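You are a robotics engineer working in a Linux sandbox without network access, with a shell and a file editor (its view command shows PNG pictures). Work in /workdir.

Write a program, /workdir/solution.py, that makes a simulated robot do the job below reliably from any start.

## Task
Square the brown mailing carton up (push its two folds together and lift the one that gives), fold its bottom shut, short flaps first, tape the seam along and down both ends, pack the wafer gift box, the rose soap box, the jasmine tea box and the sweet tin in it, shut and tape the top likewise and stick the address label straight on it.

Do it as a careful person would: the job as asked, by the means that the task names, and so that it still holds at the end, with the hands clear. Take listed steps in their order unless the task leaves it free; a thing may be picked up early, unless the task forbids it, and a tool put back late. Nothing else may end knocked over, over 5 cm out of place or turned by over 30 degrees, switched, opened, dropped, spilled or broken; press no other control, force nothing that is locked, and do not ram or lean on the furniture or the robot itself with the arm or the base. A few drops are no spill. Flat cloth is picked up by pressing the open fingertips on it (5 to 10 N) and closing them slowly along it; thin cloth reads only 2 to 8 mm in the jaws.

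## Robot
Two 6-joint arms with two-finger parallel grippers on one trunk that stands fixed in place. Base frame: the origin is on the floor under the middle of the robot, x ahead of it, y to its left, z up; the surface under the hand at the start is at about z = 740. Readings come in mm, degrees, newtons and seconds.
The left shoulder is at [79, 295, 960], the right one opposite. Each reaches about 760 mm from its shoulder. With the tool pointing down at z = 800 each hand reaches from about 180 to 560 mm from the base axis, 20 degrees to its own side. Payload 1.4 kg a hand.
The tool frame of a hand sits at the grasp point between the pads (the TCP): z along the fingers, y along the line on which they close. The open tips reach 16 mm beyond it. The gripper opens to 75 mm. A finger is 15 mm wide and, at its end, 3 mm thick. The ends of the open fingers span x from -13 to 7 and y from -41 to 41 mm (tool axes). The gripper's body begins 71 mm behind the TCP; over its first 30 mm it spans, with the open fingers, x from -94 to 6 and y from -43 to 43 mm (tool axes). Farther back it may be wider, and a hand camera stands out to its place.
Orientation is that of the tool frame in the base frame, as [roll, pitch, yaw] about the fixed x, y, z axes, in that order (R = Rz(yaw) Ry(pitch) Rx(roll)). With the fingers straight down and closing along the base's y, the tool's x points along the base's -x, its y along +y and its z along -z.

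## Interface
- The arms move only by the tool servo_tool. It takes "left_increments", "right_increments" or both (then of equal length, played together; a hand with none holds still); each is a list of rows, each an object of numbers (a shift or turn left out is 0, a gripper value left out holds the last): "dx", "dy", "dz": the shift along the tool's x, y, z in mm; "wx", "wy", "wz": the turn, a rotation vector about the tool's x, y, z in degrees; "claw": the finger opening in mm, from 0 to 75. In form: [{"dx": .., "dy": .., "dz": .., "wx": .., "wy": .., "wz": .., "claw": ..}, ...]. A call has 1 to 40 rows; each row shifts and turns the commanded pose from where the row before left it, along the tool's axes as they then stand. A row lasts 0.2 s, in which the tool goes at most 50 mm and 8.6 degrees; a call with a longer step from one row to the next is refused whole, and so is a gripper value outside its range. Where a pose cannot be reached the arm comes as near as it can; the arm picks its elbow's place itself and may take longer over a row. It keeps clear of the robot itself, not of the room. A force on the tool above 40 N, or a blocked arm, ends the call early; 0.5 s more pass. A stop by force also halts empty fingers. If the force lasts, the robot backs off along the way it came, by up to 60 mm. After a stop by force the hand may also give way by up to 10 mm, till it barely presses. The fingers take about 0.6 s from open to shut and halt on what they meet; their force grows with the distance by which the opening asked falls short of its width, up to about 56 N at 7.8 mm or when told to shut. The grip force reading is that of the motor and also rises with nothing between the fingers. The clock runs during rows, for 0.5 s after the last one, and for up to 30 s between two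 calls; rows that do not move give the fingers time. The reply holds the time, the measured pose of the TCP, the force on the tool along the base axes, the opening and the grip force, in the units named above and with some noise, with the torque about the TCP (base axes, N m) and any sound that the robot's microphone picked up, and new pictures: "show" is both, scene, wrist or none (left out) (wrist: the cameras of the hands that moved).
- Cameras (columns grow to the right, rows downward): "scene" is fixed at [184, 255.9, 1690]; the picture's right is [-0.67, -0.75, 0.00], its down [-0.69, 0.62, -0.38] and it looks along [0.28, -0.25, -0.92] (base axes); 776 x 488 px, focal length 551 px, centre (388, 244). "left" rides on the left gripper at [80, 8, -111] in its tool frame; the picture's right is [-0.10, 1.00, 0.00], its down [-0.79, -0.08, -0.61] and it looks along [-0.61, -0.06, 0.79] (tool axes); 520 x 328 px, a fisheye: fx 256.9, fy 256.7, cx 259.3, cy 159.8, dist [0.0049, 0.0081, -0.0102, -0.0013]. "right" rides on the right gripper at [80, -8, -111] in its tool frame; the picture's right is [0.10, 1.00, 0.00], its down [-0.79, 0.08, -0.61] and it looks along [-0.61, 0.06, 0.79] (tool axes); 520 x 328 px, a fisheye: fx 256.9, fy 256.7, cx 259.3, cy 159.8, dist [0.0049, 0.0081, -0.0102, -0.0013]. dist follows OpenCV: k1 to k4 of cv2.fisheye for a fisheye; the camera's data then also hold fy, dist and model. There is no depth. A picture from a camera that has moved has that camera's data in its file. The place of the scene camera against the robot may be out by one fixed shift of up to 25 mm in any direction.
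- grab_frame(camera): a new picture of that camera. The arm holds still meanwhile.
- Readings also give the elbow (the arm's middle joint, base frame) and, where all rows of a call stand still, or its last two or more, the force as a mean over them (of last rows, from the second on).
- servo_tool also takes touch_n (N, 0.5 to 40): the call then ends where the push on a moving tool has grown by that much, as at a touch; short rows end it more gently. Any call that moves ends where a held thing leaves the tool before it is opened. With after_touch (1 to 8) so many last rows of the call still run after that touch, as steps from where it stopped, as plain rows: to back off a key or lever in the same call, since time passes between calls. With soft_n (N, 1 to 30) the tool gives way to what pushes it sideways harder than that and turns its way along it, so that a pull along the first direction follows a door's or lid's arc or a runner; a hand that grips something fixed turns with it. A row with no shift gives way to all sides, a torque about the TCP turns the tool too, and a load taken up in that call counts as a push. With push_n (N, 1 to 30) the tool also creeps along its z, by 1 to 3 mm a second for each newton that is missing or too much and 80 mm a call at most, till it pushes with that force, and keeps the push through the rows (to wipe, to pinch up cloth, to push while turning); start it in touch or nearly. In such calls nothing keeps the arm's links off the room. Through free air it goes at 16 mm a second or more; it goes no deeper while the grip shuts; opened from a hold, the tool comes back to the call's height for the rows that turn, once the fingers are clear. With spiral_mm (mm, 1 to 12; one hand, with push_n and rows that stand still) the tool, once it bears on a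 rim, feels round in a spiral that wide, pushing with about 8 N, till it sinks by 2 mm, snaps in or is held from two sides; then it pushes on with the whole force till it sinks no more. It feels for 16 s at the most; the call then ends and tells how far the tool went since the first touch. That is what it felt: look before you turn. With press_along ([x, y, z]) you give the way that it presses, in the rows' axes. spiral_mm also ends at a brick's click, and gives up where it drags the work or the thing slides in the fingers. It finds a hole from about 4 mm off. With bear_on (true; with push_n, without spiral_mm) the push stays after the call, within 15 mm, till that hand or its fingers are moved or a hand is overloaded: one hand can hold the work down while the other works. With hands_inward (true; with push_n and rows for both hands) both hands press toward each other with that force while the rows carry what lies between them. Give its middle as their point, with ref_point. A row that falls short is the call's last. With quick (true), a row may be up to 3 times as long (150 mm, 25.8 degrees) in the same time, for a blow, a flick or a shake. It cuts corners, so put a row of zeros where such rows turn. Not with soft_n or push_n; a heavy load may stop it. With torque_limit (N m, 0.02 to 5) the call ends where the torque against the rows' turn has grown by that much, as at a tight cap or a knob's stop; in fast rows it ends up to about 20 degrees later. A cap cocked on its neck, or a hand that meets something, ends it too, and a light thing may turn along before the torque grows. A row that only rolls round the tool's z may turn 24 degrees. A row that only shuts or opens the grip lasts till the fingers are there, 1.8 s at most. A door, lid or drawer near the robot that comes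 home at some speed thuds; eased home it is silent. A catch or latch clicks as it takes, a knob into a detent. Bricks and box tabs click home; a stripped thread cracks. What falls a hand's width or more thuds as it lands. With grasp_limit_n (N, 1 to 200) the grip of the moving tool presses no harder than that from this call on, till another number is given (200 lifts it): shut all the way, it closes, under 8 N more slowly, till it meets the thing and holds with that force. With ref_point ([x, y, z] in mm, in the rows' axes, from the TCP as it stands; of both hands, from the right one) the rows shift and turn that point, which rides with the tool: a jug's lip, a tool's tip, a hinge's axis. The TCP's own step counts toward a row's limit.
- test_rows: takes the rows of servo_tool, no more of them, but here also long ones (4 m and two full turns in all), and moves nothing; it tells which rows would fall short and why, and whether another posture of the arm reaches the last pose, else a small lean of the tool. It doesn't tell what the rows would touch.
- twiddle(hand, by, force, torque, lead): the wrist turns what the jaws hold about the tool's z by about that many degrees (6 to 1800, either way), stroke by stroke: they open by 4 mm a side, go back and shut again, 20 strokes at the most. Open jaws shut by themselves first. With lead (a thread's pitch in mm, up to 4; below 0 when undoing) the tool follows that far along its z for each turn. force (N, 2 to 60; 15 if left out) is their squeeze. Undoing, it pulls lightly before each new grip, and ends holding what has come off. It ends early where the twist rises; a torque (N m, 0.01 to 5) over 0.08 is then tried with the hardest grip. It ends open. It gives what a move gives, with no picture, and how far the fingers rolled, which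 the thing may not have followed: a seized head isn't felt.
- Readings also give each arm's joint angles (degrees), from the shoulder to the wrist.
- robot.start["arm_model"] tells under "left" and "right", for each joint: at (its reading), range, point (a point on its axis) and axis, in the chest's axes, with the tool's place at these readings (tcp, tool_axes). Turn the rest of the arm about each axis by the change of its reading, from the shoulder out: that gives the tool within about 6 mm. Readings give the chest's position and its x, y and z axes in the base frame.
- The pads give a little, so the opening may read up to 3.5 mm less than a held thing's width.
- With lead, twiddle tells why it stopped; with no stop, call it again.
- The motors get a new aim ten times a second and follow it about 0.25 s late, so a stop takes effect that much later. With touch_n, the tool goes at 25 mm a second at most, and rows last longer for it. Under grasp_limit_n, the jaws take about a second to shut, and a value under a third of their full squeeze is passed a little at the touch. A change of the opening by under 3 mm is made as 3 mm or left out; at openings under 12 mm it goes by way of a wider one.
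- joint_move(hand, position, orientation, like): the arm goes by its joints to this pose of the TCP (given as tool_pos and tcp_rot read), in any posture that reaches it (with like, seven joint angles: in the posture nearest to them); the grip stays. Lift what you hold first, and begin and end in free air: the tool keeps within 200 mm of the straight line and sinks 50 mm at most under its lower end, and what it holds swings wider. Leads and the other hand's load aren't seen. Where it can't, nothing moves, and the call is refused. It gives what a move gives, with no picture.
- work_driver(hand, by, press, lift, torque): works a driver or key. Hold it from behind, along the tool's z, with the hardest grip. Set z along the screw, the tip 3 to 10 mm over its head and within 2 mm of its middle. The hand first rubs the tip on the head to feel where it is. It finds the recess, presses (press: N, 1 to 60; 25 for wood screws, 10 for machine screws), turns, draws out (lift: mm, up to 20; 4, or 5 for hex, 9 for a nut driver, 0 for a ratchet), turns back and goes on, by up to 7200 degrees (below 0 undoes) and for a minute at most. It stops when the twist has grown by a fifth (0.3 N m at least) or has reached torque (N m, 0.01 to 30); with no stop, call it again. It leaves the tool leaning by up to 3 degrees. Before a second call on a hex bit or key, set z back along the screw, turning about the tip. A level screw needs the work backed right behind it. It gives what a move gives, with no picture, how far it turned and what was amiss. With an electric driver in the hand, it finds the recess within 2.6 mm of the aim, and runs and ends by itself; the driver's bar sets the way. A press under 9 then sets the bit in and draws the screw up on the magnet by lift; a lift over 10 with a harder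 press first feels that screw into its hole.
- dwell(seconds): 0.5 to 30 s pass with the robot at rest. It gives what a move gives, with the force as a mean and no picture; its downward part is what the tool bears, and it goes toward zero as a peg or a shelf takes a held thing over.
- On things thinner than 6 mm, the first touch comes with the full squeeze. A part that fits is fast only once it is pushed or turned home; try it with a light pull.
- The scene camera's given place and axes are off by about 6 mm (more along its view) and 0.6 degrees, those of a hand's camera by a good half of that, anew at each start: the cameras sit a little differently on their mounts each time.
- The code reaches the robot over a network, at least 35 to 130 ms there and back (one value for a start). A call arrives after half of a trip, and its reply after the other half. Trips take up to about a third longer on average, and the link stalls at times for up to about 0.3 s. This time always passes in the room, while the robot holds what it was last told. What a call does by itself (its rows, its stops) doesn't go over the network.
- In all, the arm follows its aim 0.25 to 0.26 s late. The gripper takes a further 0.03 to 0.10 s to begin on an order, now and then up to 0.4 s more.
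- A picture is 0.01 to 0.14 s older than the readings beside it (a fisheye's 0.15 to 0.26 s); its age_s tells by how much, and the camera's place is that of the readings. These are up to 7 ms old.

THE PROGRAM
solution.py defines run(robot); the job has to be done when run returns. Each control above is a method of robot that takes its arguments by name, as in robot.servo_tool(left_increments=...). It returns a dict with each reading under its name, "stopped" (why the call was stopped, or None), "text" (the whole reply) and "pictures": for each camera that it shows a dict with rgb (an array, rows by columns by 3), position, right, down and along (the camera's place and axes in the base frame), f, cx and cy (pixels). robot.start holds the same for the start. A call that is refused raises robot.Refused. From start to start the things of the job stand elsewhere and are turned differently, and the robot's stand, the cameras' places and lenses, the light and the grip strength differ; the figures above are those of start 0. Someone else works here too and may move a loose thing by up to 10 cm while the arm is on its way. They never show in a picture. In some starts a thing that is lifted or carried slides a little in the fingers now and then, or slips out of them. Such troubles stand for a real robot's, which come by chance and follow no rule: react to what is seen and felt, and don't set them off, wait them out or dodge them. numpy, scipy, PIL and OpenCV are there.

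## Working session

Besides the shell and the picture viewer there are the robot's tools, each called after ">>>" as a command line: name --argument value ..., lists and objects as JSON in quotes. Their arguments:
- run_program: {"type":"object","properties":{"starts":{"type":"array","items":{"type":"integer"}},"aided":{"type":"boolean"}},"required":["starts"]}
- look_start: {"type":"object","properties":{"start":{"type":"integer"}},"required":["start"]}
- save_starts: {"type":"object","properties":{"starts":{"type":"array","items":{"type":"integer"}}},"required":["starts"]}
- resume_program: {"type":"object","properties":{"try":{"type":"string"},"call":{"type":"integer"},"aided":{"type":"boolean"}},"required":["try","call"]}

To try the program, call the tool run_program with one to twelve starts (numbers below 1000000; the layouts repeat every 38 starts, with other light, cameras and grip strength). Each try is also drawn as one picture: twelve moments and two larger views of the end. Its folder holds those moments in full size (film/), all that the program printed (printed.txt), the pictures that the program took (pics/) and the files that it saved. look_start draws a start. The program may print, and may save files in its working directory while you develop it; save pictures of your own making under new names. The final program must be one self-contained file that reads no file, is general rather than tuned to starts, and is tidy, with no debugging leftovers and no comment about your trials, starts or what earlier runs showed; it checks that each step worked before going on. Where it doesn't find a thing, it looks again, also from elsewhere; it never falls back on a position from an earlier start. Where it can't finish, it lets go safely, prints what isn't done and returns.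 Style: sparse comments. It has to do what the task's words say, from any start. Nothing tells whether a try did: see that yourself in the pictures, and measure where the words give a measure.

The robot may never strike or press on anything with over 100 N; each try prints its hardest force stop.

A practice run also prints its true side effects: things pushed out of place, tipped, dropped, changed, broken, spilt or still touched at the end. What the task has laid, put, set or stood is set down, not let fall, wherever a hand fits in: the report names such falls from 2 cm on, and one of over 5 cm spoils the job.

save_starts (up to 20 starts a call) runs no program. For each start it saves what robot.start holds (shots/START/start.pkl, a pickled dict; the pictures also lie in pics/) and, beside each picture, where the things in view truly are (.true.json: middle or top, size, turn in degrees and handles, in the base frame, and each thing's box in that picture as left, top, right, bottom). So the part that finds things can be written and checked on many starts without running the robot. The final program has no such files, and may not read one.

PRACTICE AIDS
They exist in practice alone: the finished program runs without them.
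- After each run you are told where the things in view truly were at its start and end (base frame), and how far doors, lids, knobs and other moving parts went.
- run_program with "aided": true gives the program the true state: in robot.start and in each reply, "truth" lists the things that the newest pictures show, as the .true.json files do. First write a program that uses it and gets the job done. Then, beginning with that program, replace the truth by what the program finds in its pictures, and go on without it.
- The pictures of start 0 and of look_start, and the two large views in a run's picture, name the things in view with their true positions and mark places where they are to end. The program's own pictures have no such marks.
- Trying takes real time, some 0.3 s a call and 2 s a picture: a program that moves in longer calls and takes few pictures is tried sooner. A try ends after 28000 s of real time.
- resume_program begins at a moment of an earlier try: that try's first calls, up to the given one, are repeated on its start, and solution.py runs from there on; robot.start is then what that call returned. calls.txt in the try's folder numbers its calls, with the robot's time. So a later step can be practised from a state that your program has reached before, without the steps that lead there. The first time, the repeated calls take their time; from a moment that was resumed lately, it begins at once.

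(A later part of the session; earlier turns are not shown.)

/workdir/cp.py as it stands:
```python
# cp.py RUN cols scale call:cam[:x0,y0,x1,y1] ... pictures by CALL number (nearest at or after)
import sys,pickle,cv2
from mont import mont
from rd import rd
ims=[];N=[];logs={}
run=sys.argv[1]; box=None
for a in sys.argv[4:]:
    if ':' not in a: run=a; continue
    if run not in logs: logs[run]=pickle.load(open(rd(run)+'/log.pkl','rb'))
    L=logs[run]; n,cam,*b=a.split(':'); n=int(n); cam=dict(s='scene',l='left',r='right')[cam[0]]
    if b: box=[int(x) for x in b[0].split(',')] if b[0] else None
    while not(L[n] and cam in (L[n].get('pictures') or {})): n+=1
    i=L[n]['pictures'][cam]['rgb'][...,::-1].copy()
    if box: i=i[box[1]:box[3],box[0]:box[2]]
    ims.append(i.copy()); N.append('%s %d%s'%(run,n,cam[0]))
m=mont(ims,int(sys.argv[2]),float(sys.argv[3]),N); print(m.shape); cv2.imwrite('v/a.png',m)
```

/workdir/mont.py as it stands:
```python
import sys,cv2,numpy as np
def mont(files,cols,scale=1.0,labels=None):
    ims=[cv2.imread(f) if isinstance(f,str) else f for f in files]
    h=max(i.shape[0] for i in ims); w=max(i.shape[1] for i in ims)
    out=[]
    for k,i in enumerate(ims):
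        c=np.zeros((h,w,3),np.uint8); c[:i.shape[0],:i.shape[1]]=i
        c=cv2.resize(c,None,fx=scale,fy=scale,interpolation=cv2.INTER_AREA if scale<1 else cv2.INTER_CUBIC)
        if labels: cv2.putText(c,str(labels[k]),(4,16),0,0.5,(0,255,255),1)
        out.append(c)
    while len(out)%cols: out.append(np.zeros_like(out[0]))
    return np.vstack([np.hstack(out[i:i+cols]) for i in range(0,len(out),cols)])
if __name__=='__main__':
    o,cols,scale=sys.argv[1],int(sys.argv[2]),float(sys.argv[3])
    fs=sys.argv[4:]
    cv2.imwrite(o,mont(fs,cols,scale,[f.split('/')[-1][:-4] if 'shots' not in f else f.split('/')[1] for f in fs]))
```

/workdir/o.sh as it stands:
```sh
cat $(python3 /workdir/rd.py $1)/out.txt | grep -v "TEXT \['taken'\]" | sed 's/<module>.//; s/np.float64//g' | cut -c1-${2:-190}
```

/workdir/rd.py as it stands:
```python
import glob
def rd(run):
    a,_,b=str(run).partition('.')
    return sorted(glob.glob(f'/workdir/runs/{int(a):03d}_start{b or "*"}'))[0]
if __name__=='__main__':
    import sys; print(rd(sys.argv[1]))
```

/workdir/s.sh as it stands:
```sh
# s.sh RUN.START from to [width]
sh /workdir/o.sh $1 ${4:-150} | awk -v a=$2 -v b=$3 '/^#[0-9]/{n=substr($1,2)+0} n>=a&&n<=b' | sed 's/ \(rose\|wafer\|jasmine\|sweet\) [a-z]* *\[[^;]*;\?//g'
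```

```bash
cd /workdir && sh s.sh 62.6 262 292 170; echo; sh s.sh 62.0 372 402 170; cat src/pack.py
```

```text
#265 park/travel l t 498.8 [286 424 982] e [-4  4 -3] F [-3.8 -1.4 -1.1] op 74.9
    T fbf=90 ftf=1 lbf=90 ltf=1 lw=87 rtf=0 rw=87 c inside [418 -55 748] 123.0 ;
    T fbf=90 ftf=1 lbf=90 ltf=1 lw=87 rtf=0 rw=87 c inside [418 -55 748] 123.0 ;
    T fbf=90 ftf=1 lbf=90 ltf=1 lw=87 rtf=0 rw=87 c inside [418 -55 748] 123.0 ;
   carton [(1107, 0.88, 148, 0)] [416 -55] 32 [ 2 -4  0  2  1]
   chose reach into the carton 9.6 [[[ -0.5   0.8  -0.1 408.8]
  [  0.8   0.5   0.4 -38.2]
  [  0.4   0.1  -0.9 979.3]
  [  0.    0.    (1, 0.0s)
#269 pick/travel r t 508.1 [322 157 855] e [-10  14  11] F [ 0.3  1.2 -0.2] op 74.9
    T bbf=90 btf=-3 bw=92 fbf=90 ftf=1 rbf=90 rtf=0 rw=87 c inside [418 -55 748] 123.0 ;
    T bbf=90 btf=-3 bw=92 fbf=90 ftf=1 rbf=90 rtf=0 rw=87 c inside [418 -55 748] 123.0 ;
   wafer gift box [(39, 0.64, 51, 0), (39, 0.64, 51, 0), (33, 0.51, 42, 0)] [337 147] 0 []
#272 pack/pick r t 509.6 [315 162 830] e [-12  15  14] F [1.6 1.4 1.4] op 74.9
#273 pick/settle r t 511.1 [315 163 789] e [-12  16  15] F [ 0.8 -0.6  0.2] op 74.9
#274 pick/settle r t 512.1 [313 159 784] e [-13  14  11] F [ 0.4  0.1 -0.3] op 74.9
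#275 pick/settle r t 513.1 [315 159 785] e [-12  12   9] F [-1.1 -4.5  1.2] op 74.9
#276 pick/grip r t 518.3 [314 160 786] e [-13  13  10] F [ 0.2  0.1 -0.3] op 0.0
#277 pick/grip r t 519.7 [314 160 786] e [-13  13  10] F [ 0.  -0.3 -0.2] op 74.9
#278 pack/pick r t 521.1 [315 159 850] e [-12  12   5] F [ 0.8  0.1 -1.1] op 74.9
    T bbf=90 btf=-3 bw=92 fbf=90 ftf=1 rbf=90 rtf=0 rw=87 c inside [418 -55 748] 123.0 ;
    T bbf=90 btf=-3 bw=92 fbf=90 ftf=1 rbf=90 rtf=0 rw=87 c inside [418 -55 748] 123.0 ;
   wafer gift box [(9, 0.0, -13, 0), (0, 0.0, 8, 0), (0, 0.0, 7, 0)] [313 143] 0 []
#281 park/travel r t 528.5 [ 285 -428  977] e [-5 -8 -8] F [ 1.7  0.  -0.2] op 74.9
    T fbf=90 ftf=1 lbf=90 ltf=1 lw=87 rtf=0 rw=87 c inside [418 -55 748] 123.0 ;
    T fbf=90 ftf=1 lbf=90 ltf=1 lw=87 rtf=0 rw=87 c inside [418 -55 748] 123.0 ;
    T fbf=90 ftf=1 lbf=90 ltf=1 lw=87 rtf=0 rw=87 c inside [418 -55 748] 123.0 ;
   wafer gift box [(69, 0.05, 1, 0), (69, 0.05, 1, 0), (68, 0.05, 1, 0)] [422 120] 0 []
   wafer gift box [(39, 0.37, 14, 0), (32, 0.34, 19, 0), (33, 0.3, 18, 0)] [673 748] 18 []
=== TROUBLE in pack: the left hand cannot reach its place [pick/look/park/travel] at call 284 (no readings)
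#285 steps/let_go r t 530.7 [ 284 -428  975] e [-6 -6 -6] F [-0.5  0.5  0. ] op 74.9
#286 steps/let_go l t 531.5 [287 424 981] e [-2  4 -2] F [0.  0.3 0.5] op 74.9
=== 7 pack ['wafer gift box'] round at call 288
    T fbf=90 ftf=1 lbf=90 ltf=1 lw=87 rtf=0 rw=87 c inside [418 -55 748] 123.0 ;
    T fbf=90 ftf=1 lbf=90 ltf=1 lw=87 rtf=0 rw=87 c inside [418 -55 748] 123.0 ;
    T fbf=90 ftf=1 lbf=90 ltf=1 lw=87 rtf=0 rw=87 c inside [418 -55 748] 123.0 ;
   gun [(236, 0.81, 61, 0)] [ 446 -313] 56 []
   wafer gift box [(70, 0.04, 0, 0), (68, 0.03, 0, 0), (68, 0.03, 0, 0)] [422 120] 0 []
   rose soap box [(76, 0.83, 77, 0)] [648 -46] -74 []
   jasmine tea box [(47, 0.82, 33, 0)] [653  71] -5 []
  
   feeder [(186, 0.86, 46, 0)] [434 261] -6 []
   wafer gift box [(70, 0.04, 0, 0), (68, 0.03, 0, 0), (68, 0.03, 0, 0)] [422 120] 0 []
   wafer gift box [(70, 0.04, 0, 0), (68, 0.03, 0, 0), (68, 0.03, 0, 0)] [422 120] 0 []
   wafer gift box [(45, 0.4, 13, 0), (40, 0.36, 20, 0), (32, 0.32, 18, 0)] [670 755] 3 []
=== TROUBLE in pack: the left hand cannot reach its place [bring/look/park/travel] at call 291 (no readings)
#292 steps/let_go r t 537.0 [ 284 -426  979] e [-5 -6 -4] F [ 2.2 -1.6  0.3] op 74.9

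#374 pick/travel r t 664.6 [316 197 866] e [-9 19 18] F [-0.9 -6.2 -0.6] op 75.0
    T bbf=90 btf=-3 bw=91 fbf=90 ftf=1 lbf=89 ltf=0 lw=88 c inside [410 -52 748] -61.0 ;
    T bbf=90 btf=-3 bw=91 fbf=90 ftf=1 lbf=89 ltf=0 lw=88 c inside [410 -52 748] -61.0 ;
   jasmine tea box [(24, 0.59, 44, 0), (22, 0.48, 45, 0), (20, 0.35, 34, 0)] [339 179] 0 []
#377 pack/pick r t 666.0 [314 201 842] e [-9 21 22] F [0.  0.5 1.3] op 75.0
#378 pick/settle r t 667.4 [313 202 800] e [-10  22  22] F [ 0.4  0.8 -0.3] op 75.0
#379 pick/settle r t 668.4 [310 195 788] e [-10  19  15] F [ 0.8  1.3 -0.2] op 75.0
#380 pick/settle r t 669.3 [309 197 792] e [-11  18  13] F [ 0.8 -0.6  0.9] op 75.0
#381 pick/grip r t 671.9 [308 199 796] e [-11  20  17] F [ 0.1  0.1 -0.1] op 49.3
#382 pack/pick r t 673.3 [311 199 854] e [-12  20  16] F [-0.1 -1.7 -0.8] op 49.3
#383 pack/travel r t 681.4 [397 -24 991] e [-6  6  8] F [-2.2 -0.8 -1.3] op 49.3
#384 steps/pack r t 684.2 [411   8 845] e [ 0 10 15] F [ 1.7 -0.2  0.7] op 49.3
#385 steps/pack r t 685.7 [412   9 807] e [ 2 13 14] F [ 0.4 -1.3 -0.5] op 49.3
   at [28.9 44.4 60.3] for [21.6 41.7 52.7]
    T bbf=90 btf=-3 bw=91 fbf=90 ftf=1 lbf=89 ltf=0 lw=88 rbf=89 rw=88
    T bbf=90 btf=-3 bw=91 fbf=90 ftf=1 lbf=89 ltf=0 lw=88 rbf=89 rw=88
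#388 pack/grip r t 686.7 [409   6 803] e [-1  9 10] F [0.6 0.9 1.2] op 57.4
#389 steps/pack r t 689.5 [398 -24 984] e [-5  7  1] F [-1.5 -1.1 -2. ] op 57.4
=== 10 pack ['jasmine tea box'] round at call 389
#390 park/travel r t 692.2 [ 282 -430  979] e [ -8 -10  -6] F [ 0.5 -0.5 -0.4] op 75.0
    T bbf=90 btf=-3 bw=91 ltf=0 rbf=89 rtf=0 rw=88 c inside [410 -52 748] -61.0 ;
    T bbf=90 btf=-3 bw=91 ltf=0 rbf=89 rtf=0 rw=88 c inside [410 -52 748] -61.0 ;
    T bbf=90 btf=-3 bw=91 ltf=0 rbf=89 rtf=0 rw=88 c inside [410 -52 748] -61.0 ;
   gun [(224, 0.83, 45, 0)] [ 482 -351] 58 []
  
   feeder [(237, 0.85, 73, 0)] [401 353] 4 []
   carton [(920, 0.9, 130, 0)] [411 -50] 29 [ 1  1  0 -3  0]
   inside jasmine tea box scene 2
   chose reach into the carton 11.4 [[[ -0.5   0.9  -0.1 403.1]
  [  0.8   0.5   0.4 -30. ]
  [  0.4   0.1  -0.9 983.2]
  [  0.    0.    (1, 0.0s)
#394 inside/travel r t 695.9 [398 -26 989] e [-5  4  6] F [-1.7  0.1 -1.4] op 75.0
    T btf=-3 bw=91 ftf=1 lbf=89 ltf=0 lw=88 rtf=0 rw=88 c inside [410 -52 748] -61.0 ;
   inside jasmine tea box right 8
#396 park/travel r t 698.7 [ 281 -431  977] e [ -9 -11  -8] F [ 0.9 -0.4  0. ] op 75.0
    T bbf=90 btf=-3 bw=91 ltf=0 rbf=89 rtf=0 rw=88 c inside [410 -52 748] -61.0 ;
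    T bbf=90 btf=-3 bw=91 ltf=0 rbf=89 rtf=0 rw=88 c inside [410 -52 748] -61.0 ;
    T bbf=90 btf=-3 bw=91 ltf=0 rbf=89 rtf=0 rw=88 c inside [410 -52 748] -61.0 ;
   jasmine tea box [(0, 0.0, 0, 0), (0, 0.0, 0, 0), (0, 0.0, 0, 0)] [ 126 -138] 42 []
   jasmine tea box [(0, 0.0, 0, 0), (0, 0.0, 0, 0), (0, 0.0, 0, 0)] [ 126 -138] 42 []
   jasmine tea box [(0, 0.0, 0, 0), (0, 0.0, 0, 0), (0, 0.0, 0, 0)] [ 126 -138] 42 []
=== TROUBLE in pack: the left hand cannot reach its place [look/park/travel] at call 399 (no readings)
#400 steps/let_go r t 702.4 [ 281 -428  974] e [-11 -11  -6] F [-0.6 -0.5 -0.5] op 75.0
#401 steps/let_go l t 703.2 [284 422 984] e [-2  1 -1] F [1.9 1.8 0.9] op 75.0
#402 park/travel r t 704.1 [ 279 -430  977] e [-11 -10  -8] F [-0.1 -0.2  0.2] op 75.0
=== 10 pack ['jasmine tea box'] round at call 404
    T btf=-3 bw=91 ltf=0 lw=88 rbf=89 rtf=0 rw=88 c inside [410 -52 748] -61.0 ;
    T btf=-3 bw=91 ltf=0 lw=88 rbf=89 rtf=0 rw=88 c inside [410 -52 748] -61.0 ;
    T btf=-3 bw=91 ltf=0 lw=88 rbf=89 rtf=0 rw=88 c inside [410 -52 748] -61.0 ;
   gun [(217, 0.8, 43, 0)] [ 482 -352] 58 []
  
   feeder [(231, 0.85, 71, 0)] [401 353] 3 []
   carton [(935, 0.89, 131, 0)] [410 -50] 29 [ 2  1  0 -2  0]
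   inside jasmine tea box scene 2
   chose reach into the carton 11.4 [[[ -0.5   0.9  -0.1 402.5]
  [  0.8   0.5   0.4 -30.6]
  [  0.4   0.1  -0.9 983.2]
  [  0.    0.    (1, 0.0s)


# ---------------------------------------------------------------- packing

# Side (left, right), and how far along the seam the good and the fingers are from the carton's middle.
SLOTS = {"wafer gift box": (1, 50, 43), "rose soap box": (-1, 64, 48),
         "jasmine tea box": (1, 58, 46), "sweet tin": (-1, 48, 48)}


class Packer(Taper):
    """Puts the goods into the open carton with the right hand, whose wrist only fits in along the far wall."""

    def packing_grip(self, name, yaw):
        """The hand only fits into the carton with its camera's side raised."""
        _, middle, fingers = SLOTS[name]
        return pose(R=rz(yaw)) @ tips((middle - fingers, 0, GOODS[name][2] - 15), down(0, -fingers / 2.05))

    def packing_eases(self, name, T):
        return self.grip_ease(name, RIGHT, T[..., None, :, :] @ self.packing_grip(name, LIES[name][0].turns))

    def good_cost(self, name, T):
        """How badly a good lies here for being taken straight into the carton."""
        return worry(self.packing_eases(name, T).max(-1))

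    def way_in(self, name):
        """From above the carton's middle, where the flaps leave most room, down to the good's place."""
        def path(tilt):
            side, y, _ = SLOTS[name]
            x, y, z, roll = vec((tilt, y - 20, 205, tilt), (tilt, y - 17, 150, 0.7 * tilt), (5, y - 10, 100, 4),
                                (24, y - 5, 72, 17), (36, y, 54, 20), (36, y, 17, 22)).T
            return self.eyes.places["carton"] @ pose(np.c_[x, side * y, z], ry(-roll)) @ self.packing_grip(name, -90 * side)

        return choose(map(path, (8, 14, 20)), lambda way: self.arms.ease(RIGHT, way, ("carton",)), "reach into the carton")

    def inside(self, name):
        """Whether the good's colour shows in the carton, from afar or else from right above it."""
        S = self.eyes.places["carton"]
        points = apply(S, list(product(range(-65, 66, 5), range(-95, 96, 5), [35])))
        for camera in ("scene", RIGHT):
            if camera == RIGHT:
                self.arms.travel(RIGHT, self.way_in(name)[0], claw=75, rest=1)
            n = (self.eyes.view(camera).evidence(GOODS[name][3], points) > 0.5).sum()
            print('   inside', name, camera, n)
            if n > 25:
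                return True
        self.park(RIGHT)
        return False

    def pack(self, name):
        def plan(T):
            eases = self.packing_eases(name, T)
            if eases.max() < -4:
                raise Trouble("the %s has been moved" % name)
            return RIGHT, self.packing_grip(name, LIES[name][0].turns[eases.argmax()]), 60

        arms = self.arms
        self.look_round()
        if name not in self.eyes.places:
            self.carton()
            if self.inside(name):
                return True
            self.look(name)
        self.bring(name, lambda T: self.good_cost(name, T))
        self.turn(heading(self.packing_spot()))
        path = self.way_in(name)
        self.pick(name, plan)
        arms.travel(RIGHT, path[0])
        with suppress(Trouble):
            arms.go(RIGHT, path[1:-1], speed=90)
            arms.go(RIGHT, path[-1], speed=60, rest=1)
        print('   at', (inv(self.eyes.places["carton"]) @ arms.at(RIGHT))[:3, 3], 'for', (inv(self.eyes.places["carton"]) @ path[-1])[:3, 3])
        pic('scene', RIGHT)
        height = arms.at(RIGHT)[2, 3]
        if height < path[-1, 2, 3] + 48:
            arms.load[RIGHT] = None
            arms.grip(RIGHT, GOODS[name][1] + 7)
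        arms.go(RIGHT, [T for T in path[:0:-1] if T[2, 3] > height + 5] + [path[0]], speed=120)
        if arms.load[RIGHT]:
            raise Trouble("the %s does not go in" % name)
```

```bash
cd /workdir && cat src/eyes.py; cat dev.py
```

```text
# ---------------------------------------------------------------- seeing

class Eyes:
    """Finds the things in the pictures, and learns from them how the cameras and the arms are truly set."""

    def __init__(self, robot, arms):
        self.robot, self.arms = robot, arms
        self.gain = dict.fromkeys(("scene", *HANDS), np.ones(3))
        self.askew = dict.fromkeys(("scene", *HANDS), pose())
        self.places, self.shapes, self.doubts = {}, dict(SHAPES), {}

    def view(self, camera, reading=None):
        reading = reading or self.arms.reading
        if camera not in reading["pictures"]:
            reading["pictures"][camera] = self.robot.grab_frame(camera=camera)["pictures"][camera]
        view = View(reading["pictures"][camera], self.gain[camera])
        view.camera = camera
        if camera in HANDS:
            view.motors = solve(camera, read_pose(reading, camera))[0]
            view.given = inv(read_pose(reading, camera)) @ view.given
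        view.T = self.camera_pose(view)
        view.hide_part(BEAM)
        for hand in HANDS:
            T, half = self.arms.at(hand, reading), reading[hand + "_opening"] / 2
            if hand != camera:
                view.hide_balls(*arm_balls(hand, solve(hand, T)[0], hand_balls(hand, 2 * half)))
                continue
            finger = [*product((-16, 5), (half, half + 8), (17,)), *product((-90, 0), (half, half + 30), (-45, -72))]
            for corners in (finger, finger * vec(1, -1, 1), list(product((-94, 0), (-47, 0, 47), (-63, -150)))):
                view.hide(apply(T, corners))
        return view

    def camera_pose(self, view):
        holder = self.arms.truly(view.camera, view.motors) if view.camera in HANDS else pose()
        return holder @ view.given @ self.askew[view.camera]

    def others(self, name):
        return [(part, T @ P) for other, T in self.places.items() if other != name for shape in [self.shapes[other]]
                for part, P in zip(shape.parts, shape.arrange(shape.angles))]

    def refine(self, name, shape, views, guess):
        def frame(x):
            return guess @ pose((x[0], x[1], 0), rz(x[2]))

        x, count, share = fit(views, shape.parts, lambda x: frame(x) @ shape.arrange(x[3:]), (0, 0, 0, *shape.angles),
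                              (30, 30, np.ptp(shape.yaws) / 8, *shape.leeway), others=self.others(name))
        colour = self.colour_score(shape, views, frame(x)[None])[0]
        return dict(T=frame(x), shape=shape, angles=x[3:], count=count, colour=colour, share=share * np.clip(min(count / 24, colour / 15), 0, 1))

    def colour_score(self, shape, views, poses, thinning=1):
        return sum(view.evidence(colour, apply(poses, points[::thinning])).sum(1) for view in views for colour, points in shape.probes)

    def candidates(self, name, shape, views, near, spread):
        """The poses at which the thing's colours fit the pictures best."""
        step = max(7, np.ptp(shape.outline, axis=0).min() / 12)
        colour, points = shape.probes[0]
        middle = points.mean(0) * (1, 1, 0)
        grid = np.mgrid[-spread:spread:step, -spread:spread:step, 0:1].reshape(3, -1).T + apply(near, middle)
        grid = grid[(grid[:, 0] > 0) & (grid[:, 0] < 1100)]
        ring = rz(vec(0, 90, 180, 270)) @ vec(1.6 * step, 0, points[:, 2].mean())
        score = sum(view.evidence(colour, grid[:, None] + ring).sum(1) for view in views)
        yaws = np.arange(*shape.yaws, min(12, 3000 / np.ptp(shape.outline, axis=0).max())) + heading(near) * (name == "carton")
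        poses = (pose(grid[np.argsort(-score)[:shape.doubt], None], rz(yaws)) @ pose(-middle)).reshape(-1, 4, 4)
        for thinning, keep in ((5, 1500), (1, 400)):
            poses = poses[np.argsort(-self.colour_score(shape, views, poses, thinning))[:keep]]
        picked = []
        for T in poses:
            if len(picked) < 6 and all(np.any(np.greater(apart(T, P), (3 * step, 30))) for P in picked):
                picked.append(T)
        return picked

    def locate(self, name, views, guess=None):
        """Tries the guess first, then its surroundings; with no guess, the whole table. Of shapes in doubt, the best wins."""
        shapes = self.doubts.get(name) or [self.shapes[name]]
        tries = [] if guess is None else [self.refine(name, shape, views, guess) for shape in shapes]
        if not any(t["share"] > 0.7 for t in tries):
            for shape in shapes:
                for T in self.candidates(name, shape, views, *((placed(550, 0, 0), 720) if guess is None else (guess, 140))):
                    tries.append(self.refine(name, shape, views, T))
                    if tries[-1]["share"] > 0.7:
                        break
        found = max(tries, key=lambda t: t["share"] ** 2 * t["count"])
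        print('  ',name,[(t['count'],round(float(t['share']),2),int(t['colour']),shapes.index(t['shape'])) for t in sorted(tries,key=lambda t:-t["share"]**2*t["count"])[:3]],np.int_(found['T'][:2,3]),int(heading(found['T'])),np.int_(found['angles']))
        if found["share"] < 0.42:
            return None
        self.places[name], self.shapes[name], self.doubts[name] = found["T"], found["shape"], None
        self.shapes[name].angles = found["angles"]
        return found

    def learn_mounts(self, readings):
        parts, poses = finger_shape()
        for hand in HANDS:
            views = [View(r["pictures"][hand]) for r in readings]
            given = inv(read_pose(readings[0], hand)) @ views[0].T
            for view in views:
                view.T = given
            x = fit(views, parts, lambda x: poses, (0, 0, 0), (4, 4, 4), cameras=lambda x: [given @ pose(x)] * len(views))[0]
            self.askew[hand] = pose(x)

    def learn_colours(self, views):
        """Balances each camera so that the flat carton has the same brown in all of them."""
        points = apply(self.places["flat carton"], list(product(range(-100, 101, 20), range(-230, 81, 20), [10])))
        for camera in self.gain:
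            seen = np.vstack([sample(v.rgb, v.project(points))[v.evidence("card", points) > 0.3]
                              for v in views if v.camera == camera])
            if len(seen) > 10:
                gain = self.gain[camera] * vec(0.72, 0.564, 0.396) / np.median(seen, 0)
                self.gain[camera] = np.clip(gain / gain.mean(), 0.85, 1.15) * np.clip(gain.mean(), 0.8, 1.8)

    def learn_flaws(self, views, reaches):
        """Fits the joints' zero errors, the cameras' errors and the things' places to all the views at once.
        The tool is known to be read well where it stood at the start."""
        names, askew, places = list(self.places), dict(self.askew), dict(self.places)
        flaws = self.arms.flaws
        home = {h: solve(h, read_pose(self.robot.start, h))[0] for h in HANDS}

        def cameras(x):
            self.askew["scene"] = pose(x[:3], turned(x[3:6]))
            for hand, v in zip(HANDS, x[6:36].reshape(2, 15)):
                self.askew[hand] = pose(askew[hand][:3, 3], turned(v[:3]))
                flaws[hand] = pose((0, 0, 0), turned(v[3:6])), v[9:]
                miss = (self.arms.truly(hand, home[hand]) - chain(hand, home[hand])[0])[:3, 3]
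                flaws[hand] = shifted(flaws[hand][0], v[6:9] - miss), v[9:]
            return [self.camera_pose(view) for view in views]

        def place(x):
            for name, v in zip(names, x[36:].reshape(-1, 3)):
                self.places[name] = places[name] @ pose((v[0], v[1], 0), rz(v[2]))
            return np.vstack([self.places[n] @ self.shapes[n].arrange(self.shapes[n].angles) for n in names])

        usual = [0, 0, 0, 0, -0.7, 0, 2, 0, 1, 0, 0.5, 0, 0, 0, 0]
        leeway = [0.5, 0.5, 0.5, 0.5, 1, 0.1, 5, 5, 5, 0.5, 1.3, 1.3, 6, 1.3, 7]
        x, _, share = fit(views, [p for n in names for p in self.shapes[n].parts], place,
                          [0] * 6 + usual * 2 + [0, 0, 0] * len(names),
                          [20] * 3 + [1] * 3 + leeway * 2 + [60, 60, 10] * len(names), reaches, cameras)
        cameras(x)
        place(x)
        return share

    def table_outline(self, views):
        grid = np.moveaxis(np.mgrid[0:1100:5, -800:800:5, TABLE:TABLE + 1][..., 0], 0, -1)
        votes = sum(view.evidence("table", grid) for view in views)
        patches, _ = ndimage.label(ndimage.binary_opening(votes > 0.5, iterations=3))
        sizes = np.bincount(patches.ravel())
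        green = grid[(patches > 0) & (sizes[patches] > 0.1 * sizes[1:].max())]
        covered = apply(self.places["flat carton"], list(product((-110, 110), (-240, 90), [0])))
        return cv2.convexHull(np.float32(np.vstack([green, covered])[:, :2]))[:, 0]
import pickle,json,glob,os,sys
from mont import mont
from rd import rd
for _f in open('/workdir/order.txt').read().split():
    exec(compile(open(f'/workdir/src/{_f}.py').read(),f'src/{_f}.py','exec'))
np.set_printoptions(precision=1,suppress=True,linewidth=170)
def box_edges(c,size,yaw):
    P=np.array([[x,y,z] for x in(-1,1) for y in(-1,1) for z in(-1,1)])*np.array(size)/2
    P=P@rz(yaw).T+c
    return [(P[i],P[j]) for i in range(8) for j in range(i) if bin(i^j).count('1')==1]
def draw(v,edges,scale=2,img=None,col=(255,0,255),T=None):
    if img is None: img=cv2.resize(v.rgb[...,::-1],None,fx=scale,fy=scale,interpolation=cv2.INTER_CUBIC)
    for a,b in edges:
        p=(v.project(np.linspace(a,b,12),T)+0.5)*scale-0.5
        cv2.polylines(img,[np.round(np.clip(p,-1e4,1e4)*16).astype(np.int32)],False,col,1,cv2.LINE_AA,4)
    return img
def truth0(s):
    T={}
    for c in ['scene','left','right']:
        for t in json.load(open(f'/workdir/shots/{s%38}/pics/000_{c}.true.json'))['things']: T[t['name']]=t
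    return T
def load(run):
    return pickle.load(open(rd(run)+'/log.pkl','rb'))
def rectify(v,F,x0,x1,y0,y1,k=3,grid=20):
    xs=np.arange(x0,x1,1/k); ys=np.arange(y1,y0,-1/k)
    X,Y=np.meshgrid(xs,ys); p=v.project(apply(F,np.stack([X,Y,0*X],-1))).astype(np.float32)
    im=cv2.remap(np.uint8(np.clip(v.rgb[...,::-1]*255,0,255)),p[...,0],p[...,1],cv2.INTER_CUBIC)
    if grid:
        for x in range(int(np.ceil(x0/grid))*grid,x1,grid):
            for y in range(int(np.ceil(y0/grid))*grid,y1,grid): cv2.circle(im,(int((x-x0)*k),int((y1-y)*k)),1,(255,255,0),-1)
            cv2.putText(im,str(x),(int((x-x0)*k)-8,10),0,.35,(255,255,0))
        for y in range(int(np.ceil(y0/grid))*grid,y1,grid): cv2.putText(im,str(y),(0,int((y1-y)*k)+4),0,.35,(255,255,0))
    return im
def overlay(v,parts,poses,edges=None,scale=2,others=()):
    im=np.uint8(np.clip(v.rgb[...,::-1]*255*(0.75+0.25*v.clear[...,None])+(1-v.clear[...,None])*vec(40,0,0),0,255))
    im=cv2.resize(im,None,fx=scale,fy=scale,interpolation=cv2.INTER_CUBIC)
    E=visible_edges(v,parts,poses,others)
    for p,o in zip(v.pixels(E[3]),E[5]): cv2.circle(im,tuple(np.int32(((p+.5)*scale-.5)*16)),20,(255,0,255) if o else (255,255,0),-1,cv2.LINE_AA,4)
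    if edges is not None:
        for p in v.pixels(edges[3]): cv2.circle(im,tuple(np.int32(((p+.5)*scale-.5)*16)),14,(0,255,0),-1,cv2.LINE_AA,4)
    return im
LAY=pickle.load(open('/workdir/layouts.pkl','rb'))
def bare(s=None):
    class F: start=pickle.load(open('/workdir/shots/0/start.pkl','rb'))
    a=Arms(F,Room())
    if s is not None: a.room.solids.update({n:SHAPES[n].blocks(T) for n,T in LAY[s].items() if n not in('table','flat carton')})
    return a
def job_at(run,k):
    """Job with the state at call k, and that moment's views."""
    L=load(run); n=max(i for i in range(k+1) if L[i] and 'left_tool_pos' in L[i]); r=dict(L[n]); r['pictures']=dict(r.get('pictures') or {})
    for x in L[n+1:]:
        if 'left_tool_pos' in x: break
        r['pictures'].update(x['pictures'])
    class R: start=r
    j=Job(R); st=L[k]['state']
    for n,o in dict(job=j,arms=j.arms,room=j.room,eyes=j.eyes).items(): o.__dict__.update(st.get(n,{}))
    j.eyes.shapes.update({n:LIES[n][i] for n,i in st.get('lies',{}).items()})
    if st.get('shape'):
        (a,kw),an=st['shape']; j.eyes.shapes['carton']=carton_shape(*a,**kw); j.eyes.shapes['carton'].angles=an
    return j,{c:j.eyes.view(c) for c in r['pictures']}
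def gaps(j,h,n=4):
    b=j.arms.balls(h); G=[(float(g.min()),name,int(g.argmin())) for name,S in j.room.solids.items() for g in [np.min([block_gap(x,b[0])-b[1] for x in S],0)]]
    return [(round(g),name,i) for g,name,i in sorted(G)[:n]], np.int_(solve(h,j.arms.at(h))[0])
def true_carton(L,k,S):
    for i in sorted(range(len(L)),key=lambda i:abs(i-k-.4)):
        for t in (L[i] or {}).get('truth') or []:
            if L[i].get('pictures') and t['name'].endswith('carton inside'):
                return placed(*t['top'][:2],heading(S)+wrap(t['yaw']+90-heading(S),180))
def fingers(run,calls,hands=HANDS,z0=0):
    L=load(run); j=job_at(run,calls[0])[0]
    for k in calls:
        if 'left_tool_pos' not in L[k]: continue
        S=L[k]['state']['eyes']['places']['carton']; C=true_carton(L,k,S)
        for h in hands:
            T=inv(C)@j.arms.at(h,L[k]); o=L[k][h+'_opening']/2+2
            print(k,h[0],'tips',apply(T,(-2,o,16))-UP*z0,apply(T,(-2,-o,16))-UP*z0,'y',np.int_(100*T[:3,1]),'z',np.int_(100*T[:3,2]),'carton off',(inv(S)@C)[:2,3])
def surveyed(run):
    L=load(run); j,V=job_at(run,5); return j,[V['scene']]+[j.eyes.view(h,r) for r in L[1:5] for h in HANDS]
```

```bash
cd /workdir && sh s.sh 62.6 228 262 170 | grep -v "^    T"; python3 cp.py 62.6 2 1 270:scene 271:right 279:scene 280:right
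```

```text
#228 park/travel l t 452.9 [287 424 982] e [-3  4 -3] F [-3.6 -1.8 -2.2] op 74.9
   carton [(1118, 0.89, 150, 0), (324, 0.44, 139, 1)] [416 -55] 32 [ 2 -4  0  1  1]
=== 6 stand_up ['top'] done at call 231 (no readings)
   gun [(255, 0.85, 65, 0)] [ 445 -314] 56 []
   wafer gift box [(124, 0.98, 64, 0)] [631 236] -81 []
   rose soap box [(78, 0.85, 77, 0)] [648 -46] -74 []
   jasmine tea box [(45, 0.8, 28, 0)] [653  71] -5 []
  
   feeder [(189, 0.86, 44, 0)] [434 261] -5 []
   wafer gift box [(124, 0.98, 64, 0)] [631 236] -81 []
   shift wafer gift box left drag cost 2.8 [631 236] -81 -> [590 245] -75 z [ 0.4  0.2 -0.9]
#232 pick/travel l t 459.9 [627 252 845] e [0 7 2] F [ 5.6 -0.3 -0.4] op 74.9
   wafer gift box [(89, 0.95, 79, 0)] [631 236] -81 []
#235 bring/pick l t 461.2 [625 253 812] e [-2  8 -2] F [-1.6 -0.5  0.7] op 74.9
#236 pick/settle l t 462.7 [626 252 776] e [-1  7  3] F [0.3 0.  0.4] op 74.9
#237 pick/settle l t 463.7 [621 249 766] e [-4  8 -3] F [ 0.9  0.4 -0.4] op 74.9
#238 pick/settle l t 464.7 [626 248 776] e [-2  7  1] F [-1.4  0.5  0.9] op 74.9
#239 pick/grip l t 467.7 [624 248 773] e [-4  6 -2] F [-0.   0.3  0.1] op 52.2
#240 bring/pick l t 469.1 [624 251 775] e [-3  7 -4] F [ 5.3 -1.3 -2.3] op 51.8
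#241 bring/put l t 471.6 [581 260 775] e [-4  7 -3] F [-5.2  0.3 -0.5] op 51.8
#242 bring/put l t 472.9 [582 258 774] e [-4  6  2] F [2.  0.  0.1] op 51.8
#243 put/grip l t 473.9 [581 258 773] e [-4  6  2] F [-0.6  0.2  0.8] op 74.9
#244 bring/put l t 475.1 [581 258 838] e [-4  6 -4] F [ 0.3 -0.2 -0.3] op 74.9
   wafer gift box [(82, 0.9, 41, 0)] [588 246] -75 []
   shift wafer gift box left  cost 0.3 [588 246] -75 -> [345 140] 0 z [ 0.4  0.  -0.9]
#248 pick/travel l t 478.7 [584 260 844] e [-3  5  1] F [-2.7  0.2  0.3] op 74.9
   wafer gift box [(93, 0.95, 83, 0)] [587 248] -74 []
#251 bring/pick l t 480.1 [584 261 818] e [-2  5  3] F [0.9 0.3 0.8] op 74.9
#252 pick/settle l t 481.5 [584 262 776] e [-2  5  4] F [ 0.1 -0.2 -0.5] op 74.9
#253 pick/settle l t 482.5 [581 262 769] e [-3  6  1] F [ 1.1 -0.9  0.5] op 74.9
#254 pick/settle l t 483.5 [581 261 770] e [-4  6 -1] F [-2.3  0.2 -0.8] op 74.9
#255 pick/grip l t 486.3 [582 260 772] e [-3  5  2] F [1.3 0.1 0.5] op 49.0
#256 bring/pick l t 487.7 [583 263 829] e [-2  6 -3] F [ 5.2 -0.3 -0.4] op 49.0
#257 put/travel l t 491.1 [337 141 834] e [0 1 1] F [ 3.7 -1.  -0.8] op 49.0
#258 put/settle l t 492.5 [335 141 790] e [-1  1  3] F [-0.2  0.3 -0.6] op 49.0
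#259 bring/put l t 493.7 [331 143 773] e [-5  3  2] F [ 0.2 -0.1  0.2] op 49.0
#260 put/grip l t 494.7 [332 143 774] e [-5  3  2] F [-0.8  0.4  0. ] op 74.9
#261 bring/put l t 495.9 [333 142 841] e [-4  2 -2] F [ 0.6  0.3 -0.9] op 74.9
   wafer gift box [(95, 0.94, 63, 0)] [343 143] 0 []
(976, 1552, 3)
```

View /workdir/v/a.png

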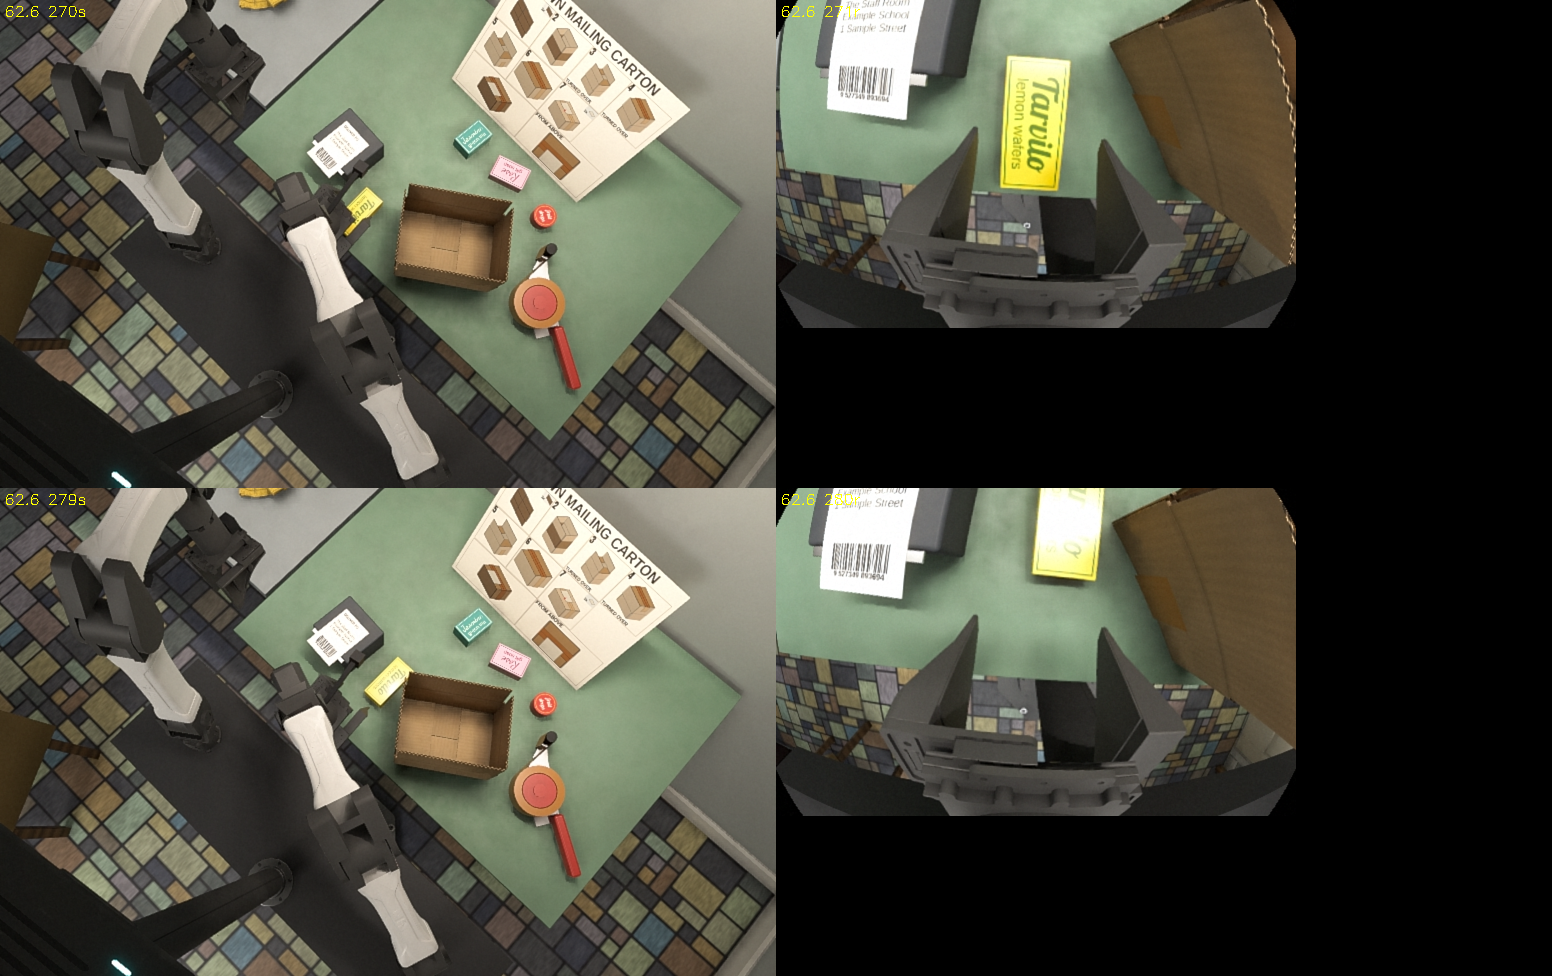

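```bash
cd /workdir && cat src/cam.py
```

```text
# ---------------------------------------------------------------- pictures

# Hue and its tolerance in degrees, range of saturation, range of brightness.
COLOURS = {"card": (31, 11, 0.27, 0.85, 0.1, 2), "tape": (29, 11, 0.58, 2, 0.12, 2),
           "table": (112, 36, 0.1, 0.5, 0.12, 2), "red": (5, 11, 0.42, 2, 0.15, 2),
           "yellow": (54, 11, 0.45, 2, 0.15, 2), "pink": (-20, 30, 0.09, 0.5, 0.2, 2),
           "teal": (170, 22, 0.14, 2, 0.1, 2), "white": (0, 999, -1, 0.14, 0.66, 2),
           "paper": (32, 24, 0.04, 0.2, 0.64, 2), "grey": (0, 999, -1, 0.17, -1, 0.5),
           "dark": (0, 999, -1, 2, -1, 0.33), "black": (0, 999, -1, 2, -1, 0.25),
           "shiny red": (9, 15, 0.27, 2, 0.15, 2)}


class View:
    """A picture with its camera; T takes camera axes (right, down, along) to the base frame."""

    def __init__(self, pic, gain=1.0):
        self.rgb = np.float32(pic["rgb"] * (gain / 255))
        u, _, vt = np.linalg.svd(np.column_stack([pic["right"], pic["down"], pic["along"]]))
        self.T = self.given = pose(pic["position"], u @ vt)
        self.f = vec(pic["f"], pic.get("fy", pic["f"]))
        self.c = vec(pic["cx"], pic["cy"])
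        self.k = np.array(pic["dist"], float) if pic.get("model") == "fisheye" else None
        self.h, self.w = self.rgb.shape[:2]
        self.hsv = cv2.cvtColor(cv2.GaussianBlur(self.rgb, (0, 0), 0.7), cv2.COLOR_RGB2HSV)
        self.clear = np.ones((self.h, self.w), np.float32)
        if self.k is not None:
            self.clear[norm(np.indices((self.w, self.h)).T - self.c) > 272] = 0
        self.maps = {}

    def bent(self, t):
        k, t2 = self.k, t * t
        return t * (1 + t2 * (k[0] + t2 * (k[1] + t2 * (k[2] + t2 * k[3]))))

    def pixels(self, c):
        if self.k is None:
            return c[..., :2] / np.maximum(c[..., 2:], 1e-3) * self.f + self.c
        r = np.maximum(np.hypot(c[..., 0], c[..., 1]), 1e-9)
        t = np.arctan2(r, c[..., 2])
        d = self.bent(np.minimum(t, 1.3)) + np.maximum(t - 1.3, 0)
        return c[..., :2] * (d / r)[..., None] * self.f + self.c

    def project(self, p):
        return self.pixels(apply(inv(self.T), p))

    def rays(self, px):
        n = (np.asarray(px, float) - self.c) / self.f
        if self.k is None:
            return unit(np.concatenate([n, np.ones(n.shape[:-1] + (1,))], -1))
        grid = np.linspace(0, 1.35, 400)
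        t = np.interp(norm(n), self.bent(grid), grid)[..., None]
        return np.concatenate([unit(n) * np.sin(t), np.cos(t)], -1)

    def likeness(self, colour):
        if colour not in self.maps:
            hue, spread, s_low, s_high, v_low, v_high = COLOURS[colour]
            h, s, v = np.moveaxis(self.hsv, -1, 0)
            inside = [(spread - np.abs(wrap(h - hue))) / 6, (s - s_low) / 0.06, (s_high - s) / 0.06,
                      (v - v_low) / 0.06, (v_high - v) / 0.06]
            self.maps[colour] = np.float32(np.clip(np.min(inside, 0) + 0.5, 0, 1))
        return self.maps[colour]

    def hide(self, points):
        hull = cv2.convexHull(np.int32(np.clip(self.project(points), -3000, 3000)))
        cv2.fillConvexPoly(self.clear, hull, 0)

    def hide_part(self, part):
        rays = self.rays(np.indices((self.w // 4, self.h // 4)).T * 4 + 1.5) @ self.T[:3, :3].T
        self.clear *= cv2.resize(np.float32(np.isinf(part.hit(self.T[:3, 3], rays))), (self.w, self.h))

    def hide_balls(self, middles, radii):
        for p, r in zip(apply(inv(self.T), middles), radii):
            if p[2] > 0.3 * norm(p):
                at = np.clip(self.pixels(p), -3000, 3000)
                cv2.circle(self.clear, (int(at[0]), int(at[1])), int(self.f[0] * (r + 5) / max(p[2], r)), 0, -1)

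    def evidence(self, colour, points):
        """From 1 where the points show the colour to -0.5 where they do not; 0 where they are hidden."""
        px = self.project(points)
        return (1.5 * sample(self.likeness(colour), px) - 0.5) * sample(self.clear, px)


def sample(image, px):
    flat = np.float32(np.clip(px, -9, 3000)).reshape(-1, 2)
    padded = np.resize(flat, (len(flat) // 512 + 1, 512, 2))
    values = cv2.remap(image, padded, None, cv2.INTER_LINEAR).reshape((-1,) + image.shape[2:])
    return values[:len(flat)].reshape(px.shape[:-1] + image.shape[2:])


class Prism:
    """A convex part of a thing: an outline in its own x-y plane, drawn out along z."""

    def __init__(self, outline, low, high, colour, rings=(0, 1), uprights=True, only=None):
        outline, n = np.array(outline, float), len(outline)
        ring = [np.c_[outline, np.full(n, z)] for z in (low, high)]
        sides = unit(np.cross(np.roll(ring[0], -1, 0) - ring[0], UP))
        self.colour, self.corners = colour, np.vstack(ring)
        self.normals = np.vstack([sides, -UP, UP])
        self.offsets = np.r_[(sides * ring[0]).sum(1), -low, high]
        edges = [(ring[k][i], ring[k][(i + 1) % n], (i, n + k)) for k in rings for i in only or range(n)]
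        edges += [(ring[0][i], ring[1][i], ((i - 1) % n, i)) for i in range(n * uprights)]
        points = [(a + (b - a) * (i + 0.5) / count, unit(b - a), faces) for a, b, faces in edges
                  for count in [int(norm(b - a) / 8 + 0.3)] for i in range(count)]
        self.points, self.tangents, self.faces = (np.array([p[k] for p in points]) for k in range(3))

    def hit(self, origin, rays):
        """How far the rays, in the part's own axes, go before they enter it."""
        rate, room = rays @ self.normals.T, self.offsets - self.normals @ origin
        t = room / np.where(np.abs(rate) < 1e-9, 1e-9, rate)
        enter, leave = np.where(rate < 0, t, 0).max(-1), np.where(rate >= 0, t, 1e9).min(-1)
        return np.where(enter < leave, enter, np.inf)


def slab(low, high, colour, **edges):
    (a, b, c), (x, y, z) = low, high
    return Prism([(a, b), (x, b), (x, y), (a, y)], c, z, colour, **edges)


def drum(middle, radius, low, high, colour, **edges):
    turn = np.linspace(0, 360, int(radius * 0.6) + 3, endpoint=False)
    return Prism(np.c_[cos(turn), sin(turn)] * radius + middle[:2], low, high, colour, **edges)


def visible_edges(view, parts, poses, others=()):
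    """Points on the edges that the view shows: part, point and tangent in its axes, ray, way out, on the outline."""
    to_camera, found = inv(view.T) @ poses, []
    for i, (part, T) in enumerate(zip(parts, to_camera)):
        if len(part.points):
            front = (part.normals @ inv(T)[:3, 3] > part.offsets)[part.faces].sum(1)
            sharp = part.normals[part.faces].prod(1).sum(1) < 0.5
            k = (front == 1) | (front == 2) & sharp
            p = apply(T, part.points[k])
            out = unit(np.cross(part.tangents[k] @ T[:3, :3].T, p))
            out *= np.where(out @ apply(T, part.corners.mean(0)) > 0, -1, 1)[:, None]
            found.append((np.full(k.sum(), i), part.points[k], part.tangents[k], p, out, front[k] == 1))
    index, points, tangents, p, out, outline = map(np.concatenate, zip(*found))
    beside, keep = unit(unit(p) + out * 1.5 / view.f[0]), p[:, 2] > 0.3 * norm(p)
    colours = np.array([part.colour for part in parts])[index]
    for i, (part, T) in enumerate([*zip(parts, poses), *others]):
        C = inv(T) @ view.T
        depth = np.where(index == i, np.inf, part.hit(C[:3, 3], beside @ C[:3, :3].T))
        keep &= depth > norm(p) + 8
        outline &= np.isinf(depth) | (colours != part.colour)
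    return [a[keep] for a in (index, points, tangents, unit(p), out, outline, colours)]


def find_edges(view, parts, poses, reach, others=()):
    """Looks for the model's edges within reach pixels: by colour from afar, by contrast from near."""
    index, points, tangents, rays, out, outline, colours = visible_edges(view, parts, poses, others)
    step = 0.5 if reach < 4 else 1.0
    s = np.arange(-reach - 3, reach + 3.01, step)
    px = view.pixels(rays[:, None] + out[:, None] * s[:, None] / view.f[0])
    like = np.zeros(px.shape[:2])
    for colour in set(colours):
        like[colours == colour] = sample(view.likeness(colour), px[colours == colour])
    k = int(3 / step)
    clear = ndimage.minimum_filter1d(sample(view.clear, px), 2 * k + 1)[:, k:-k] > 0.9
    s, rows = s[k:-k], np.arange(len(px))
    if reach < 4:
        rgb = sum(sample(view.rgb, view.pixels(rays[:, None] + (out[:, None] * np.r_[s[0] - 1, s[0] - 0.5, s, s[-1] + 0.5, s[-1] + 1][:, None]
                                                                + np.cross(rays, out)[:, None] * a) / view.f[0])) for a in (-1.5, 0, 1.5)) / 3
        change = rgb[:, 4:] - rgb[:, :-4]
        strength = norm(change - 0.6 * change.mean(-1, keepdims=True)) / (rgb.mean((1, 2))[:, None] + 0.1) * 8
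        score = strength * clear * (like[:, 1:1 - 2 * k] > 0.3) * (1 - 0.5 * (s / reach) ** 2)
    else:
        smooth = ndimage.uniform_filter1d(like, 3)
        strength = smooth[:, 1:-5] - smooth[:, 5:-1]
        score = strength * clear * outline[:, None] * (1 - 0.35 * np.abs(s / reach))
    peak = np.clip(score.argmax(1), 1, len(s) - 2)
    peak = np.clip(peak - 1 + np.stack([strength[rows, peak + d] for d in (-1, 0, 1)]).argmax(0), 1, len(s) - 2)
    a, b, c = (strength[rows, peak + d] for d in (-1, 0, 1))
    offset = s[peak] + step * np.clip((a - c) / np.minimum(2 * (a - 2 * b + c), -1e-6), -1, 1)
    good = (score.max(1) > 0.45) & (b >= np.maximum(a, c))
    seen = unit(rays + out * offset[:, None] / view.f[0])
    expected = int((clear[:, len(s) // 2] & (outline | good)).sum())
    return (index[good], points[good], tangents[good], seen[good] * view.f[0]), expected


def edge_errors(edges, to_camera):
    index, points, tangents, seen = edges
    T = to_camera[index]
    p = np.einsum("nij,nj->ni", T[:, :3, :3], points) + T[:, :3, 3]
    return (unit(np.cross(np.einsum("nij,nj->ni", T[:, :3, :3], tangents), p)) * seen).sum(1)


def softened(errors, scale):
    return np.sign(errors) * np.sqrt(np.log1p((errors / scale) ** 2))


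def fit(views, parts, place, start, leeway, reaches=(14, 8, 5, 3, 2), cameras=None, others=()):
    """Varies the numbers that place the parts, and perhaps the cameras, till the edges lie on those in the pictures.
    Gives the numbers, the count of edge points that agree, and their share of those that should show."""
    start, leeway = vec(*start), vec(*leeway)
    u = np.zeros(len(start))
    cameras = cameras or (lambda x: [v.T for v in views])

    def errors(u):
        x = start + u * leeway
        poses = place(x)
        return np.concatenate([edge_errors(e, inv(T) @ poses) for e, T in zip(edges, cameras(x))])

    for reach in reaches:
        poses = place(start + u * leeway)
        edges, expected = zip(*[find_edges(v, parts, poses, reach, others) for v in views])
        u = least_squares(lambda u: np.r_[softened(errors(u), 0.2 + reach / 4), 2 * u], u, max_nfev=4).x
        for v, T in zip(views, cameras(start + u * leeway)):
            v.T = T
    agree = int((np.abs(errors(u)) < max(1.3, reaches[-1] / 2)).sum())
    fit.last = edges, errors(u)
    return start + u * leeway, agree, agree / max(sum(expected), 1)
```

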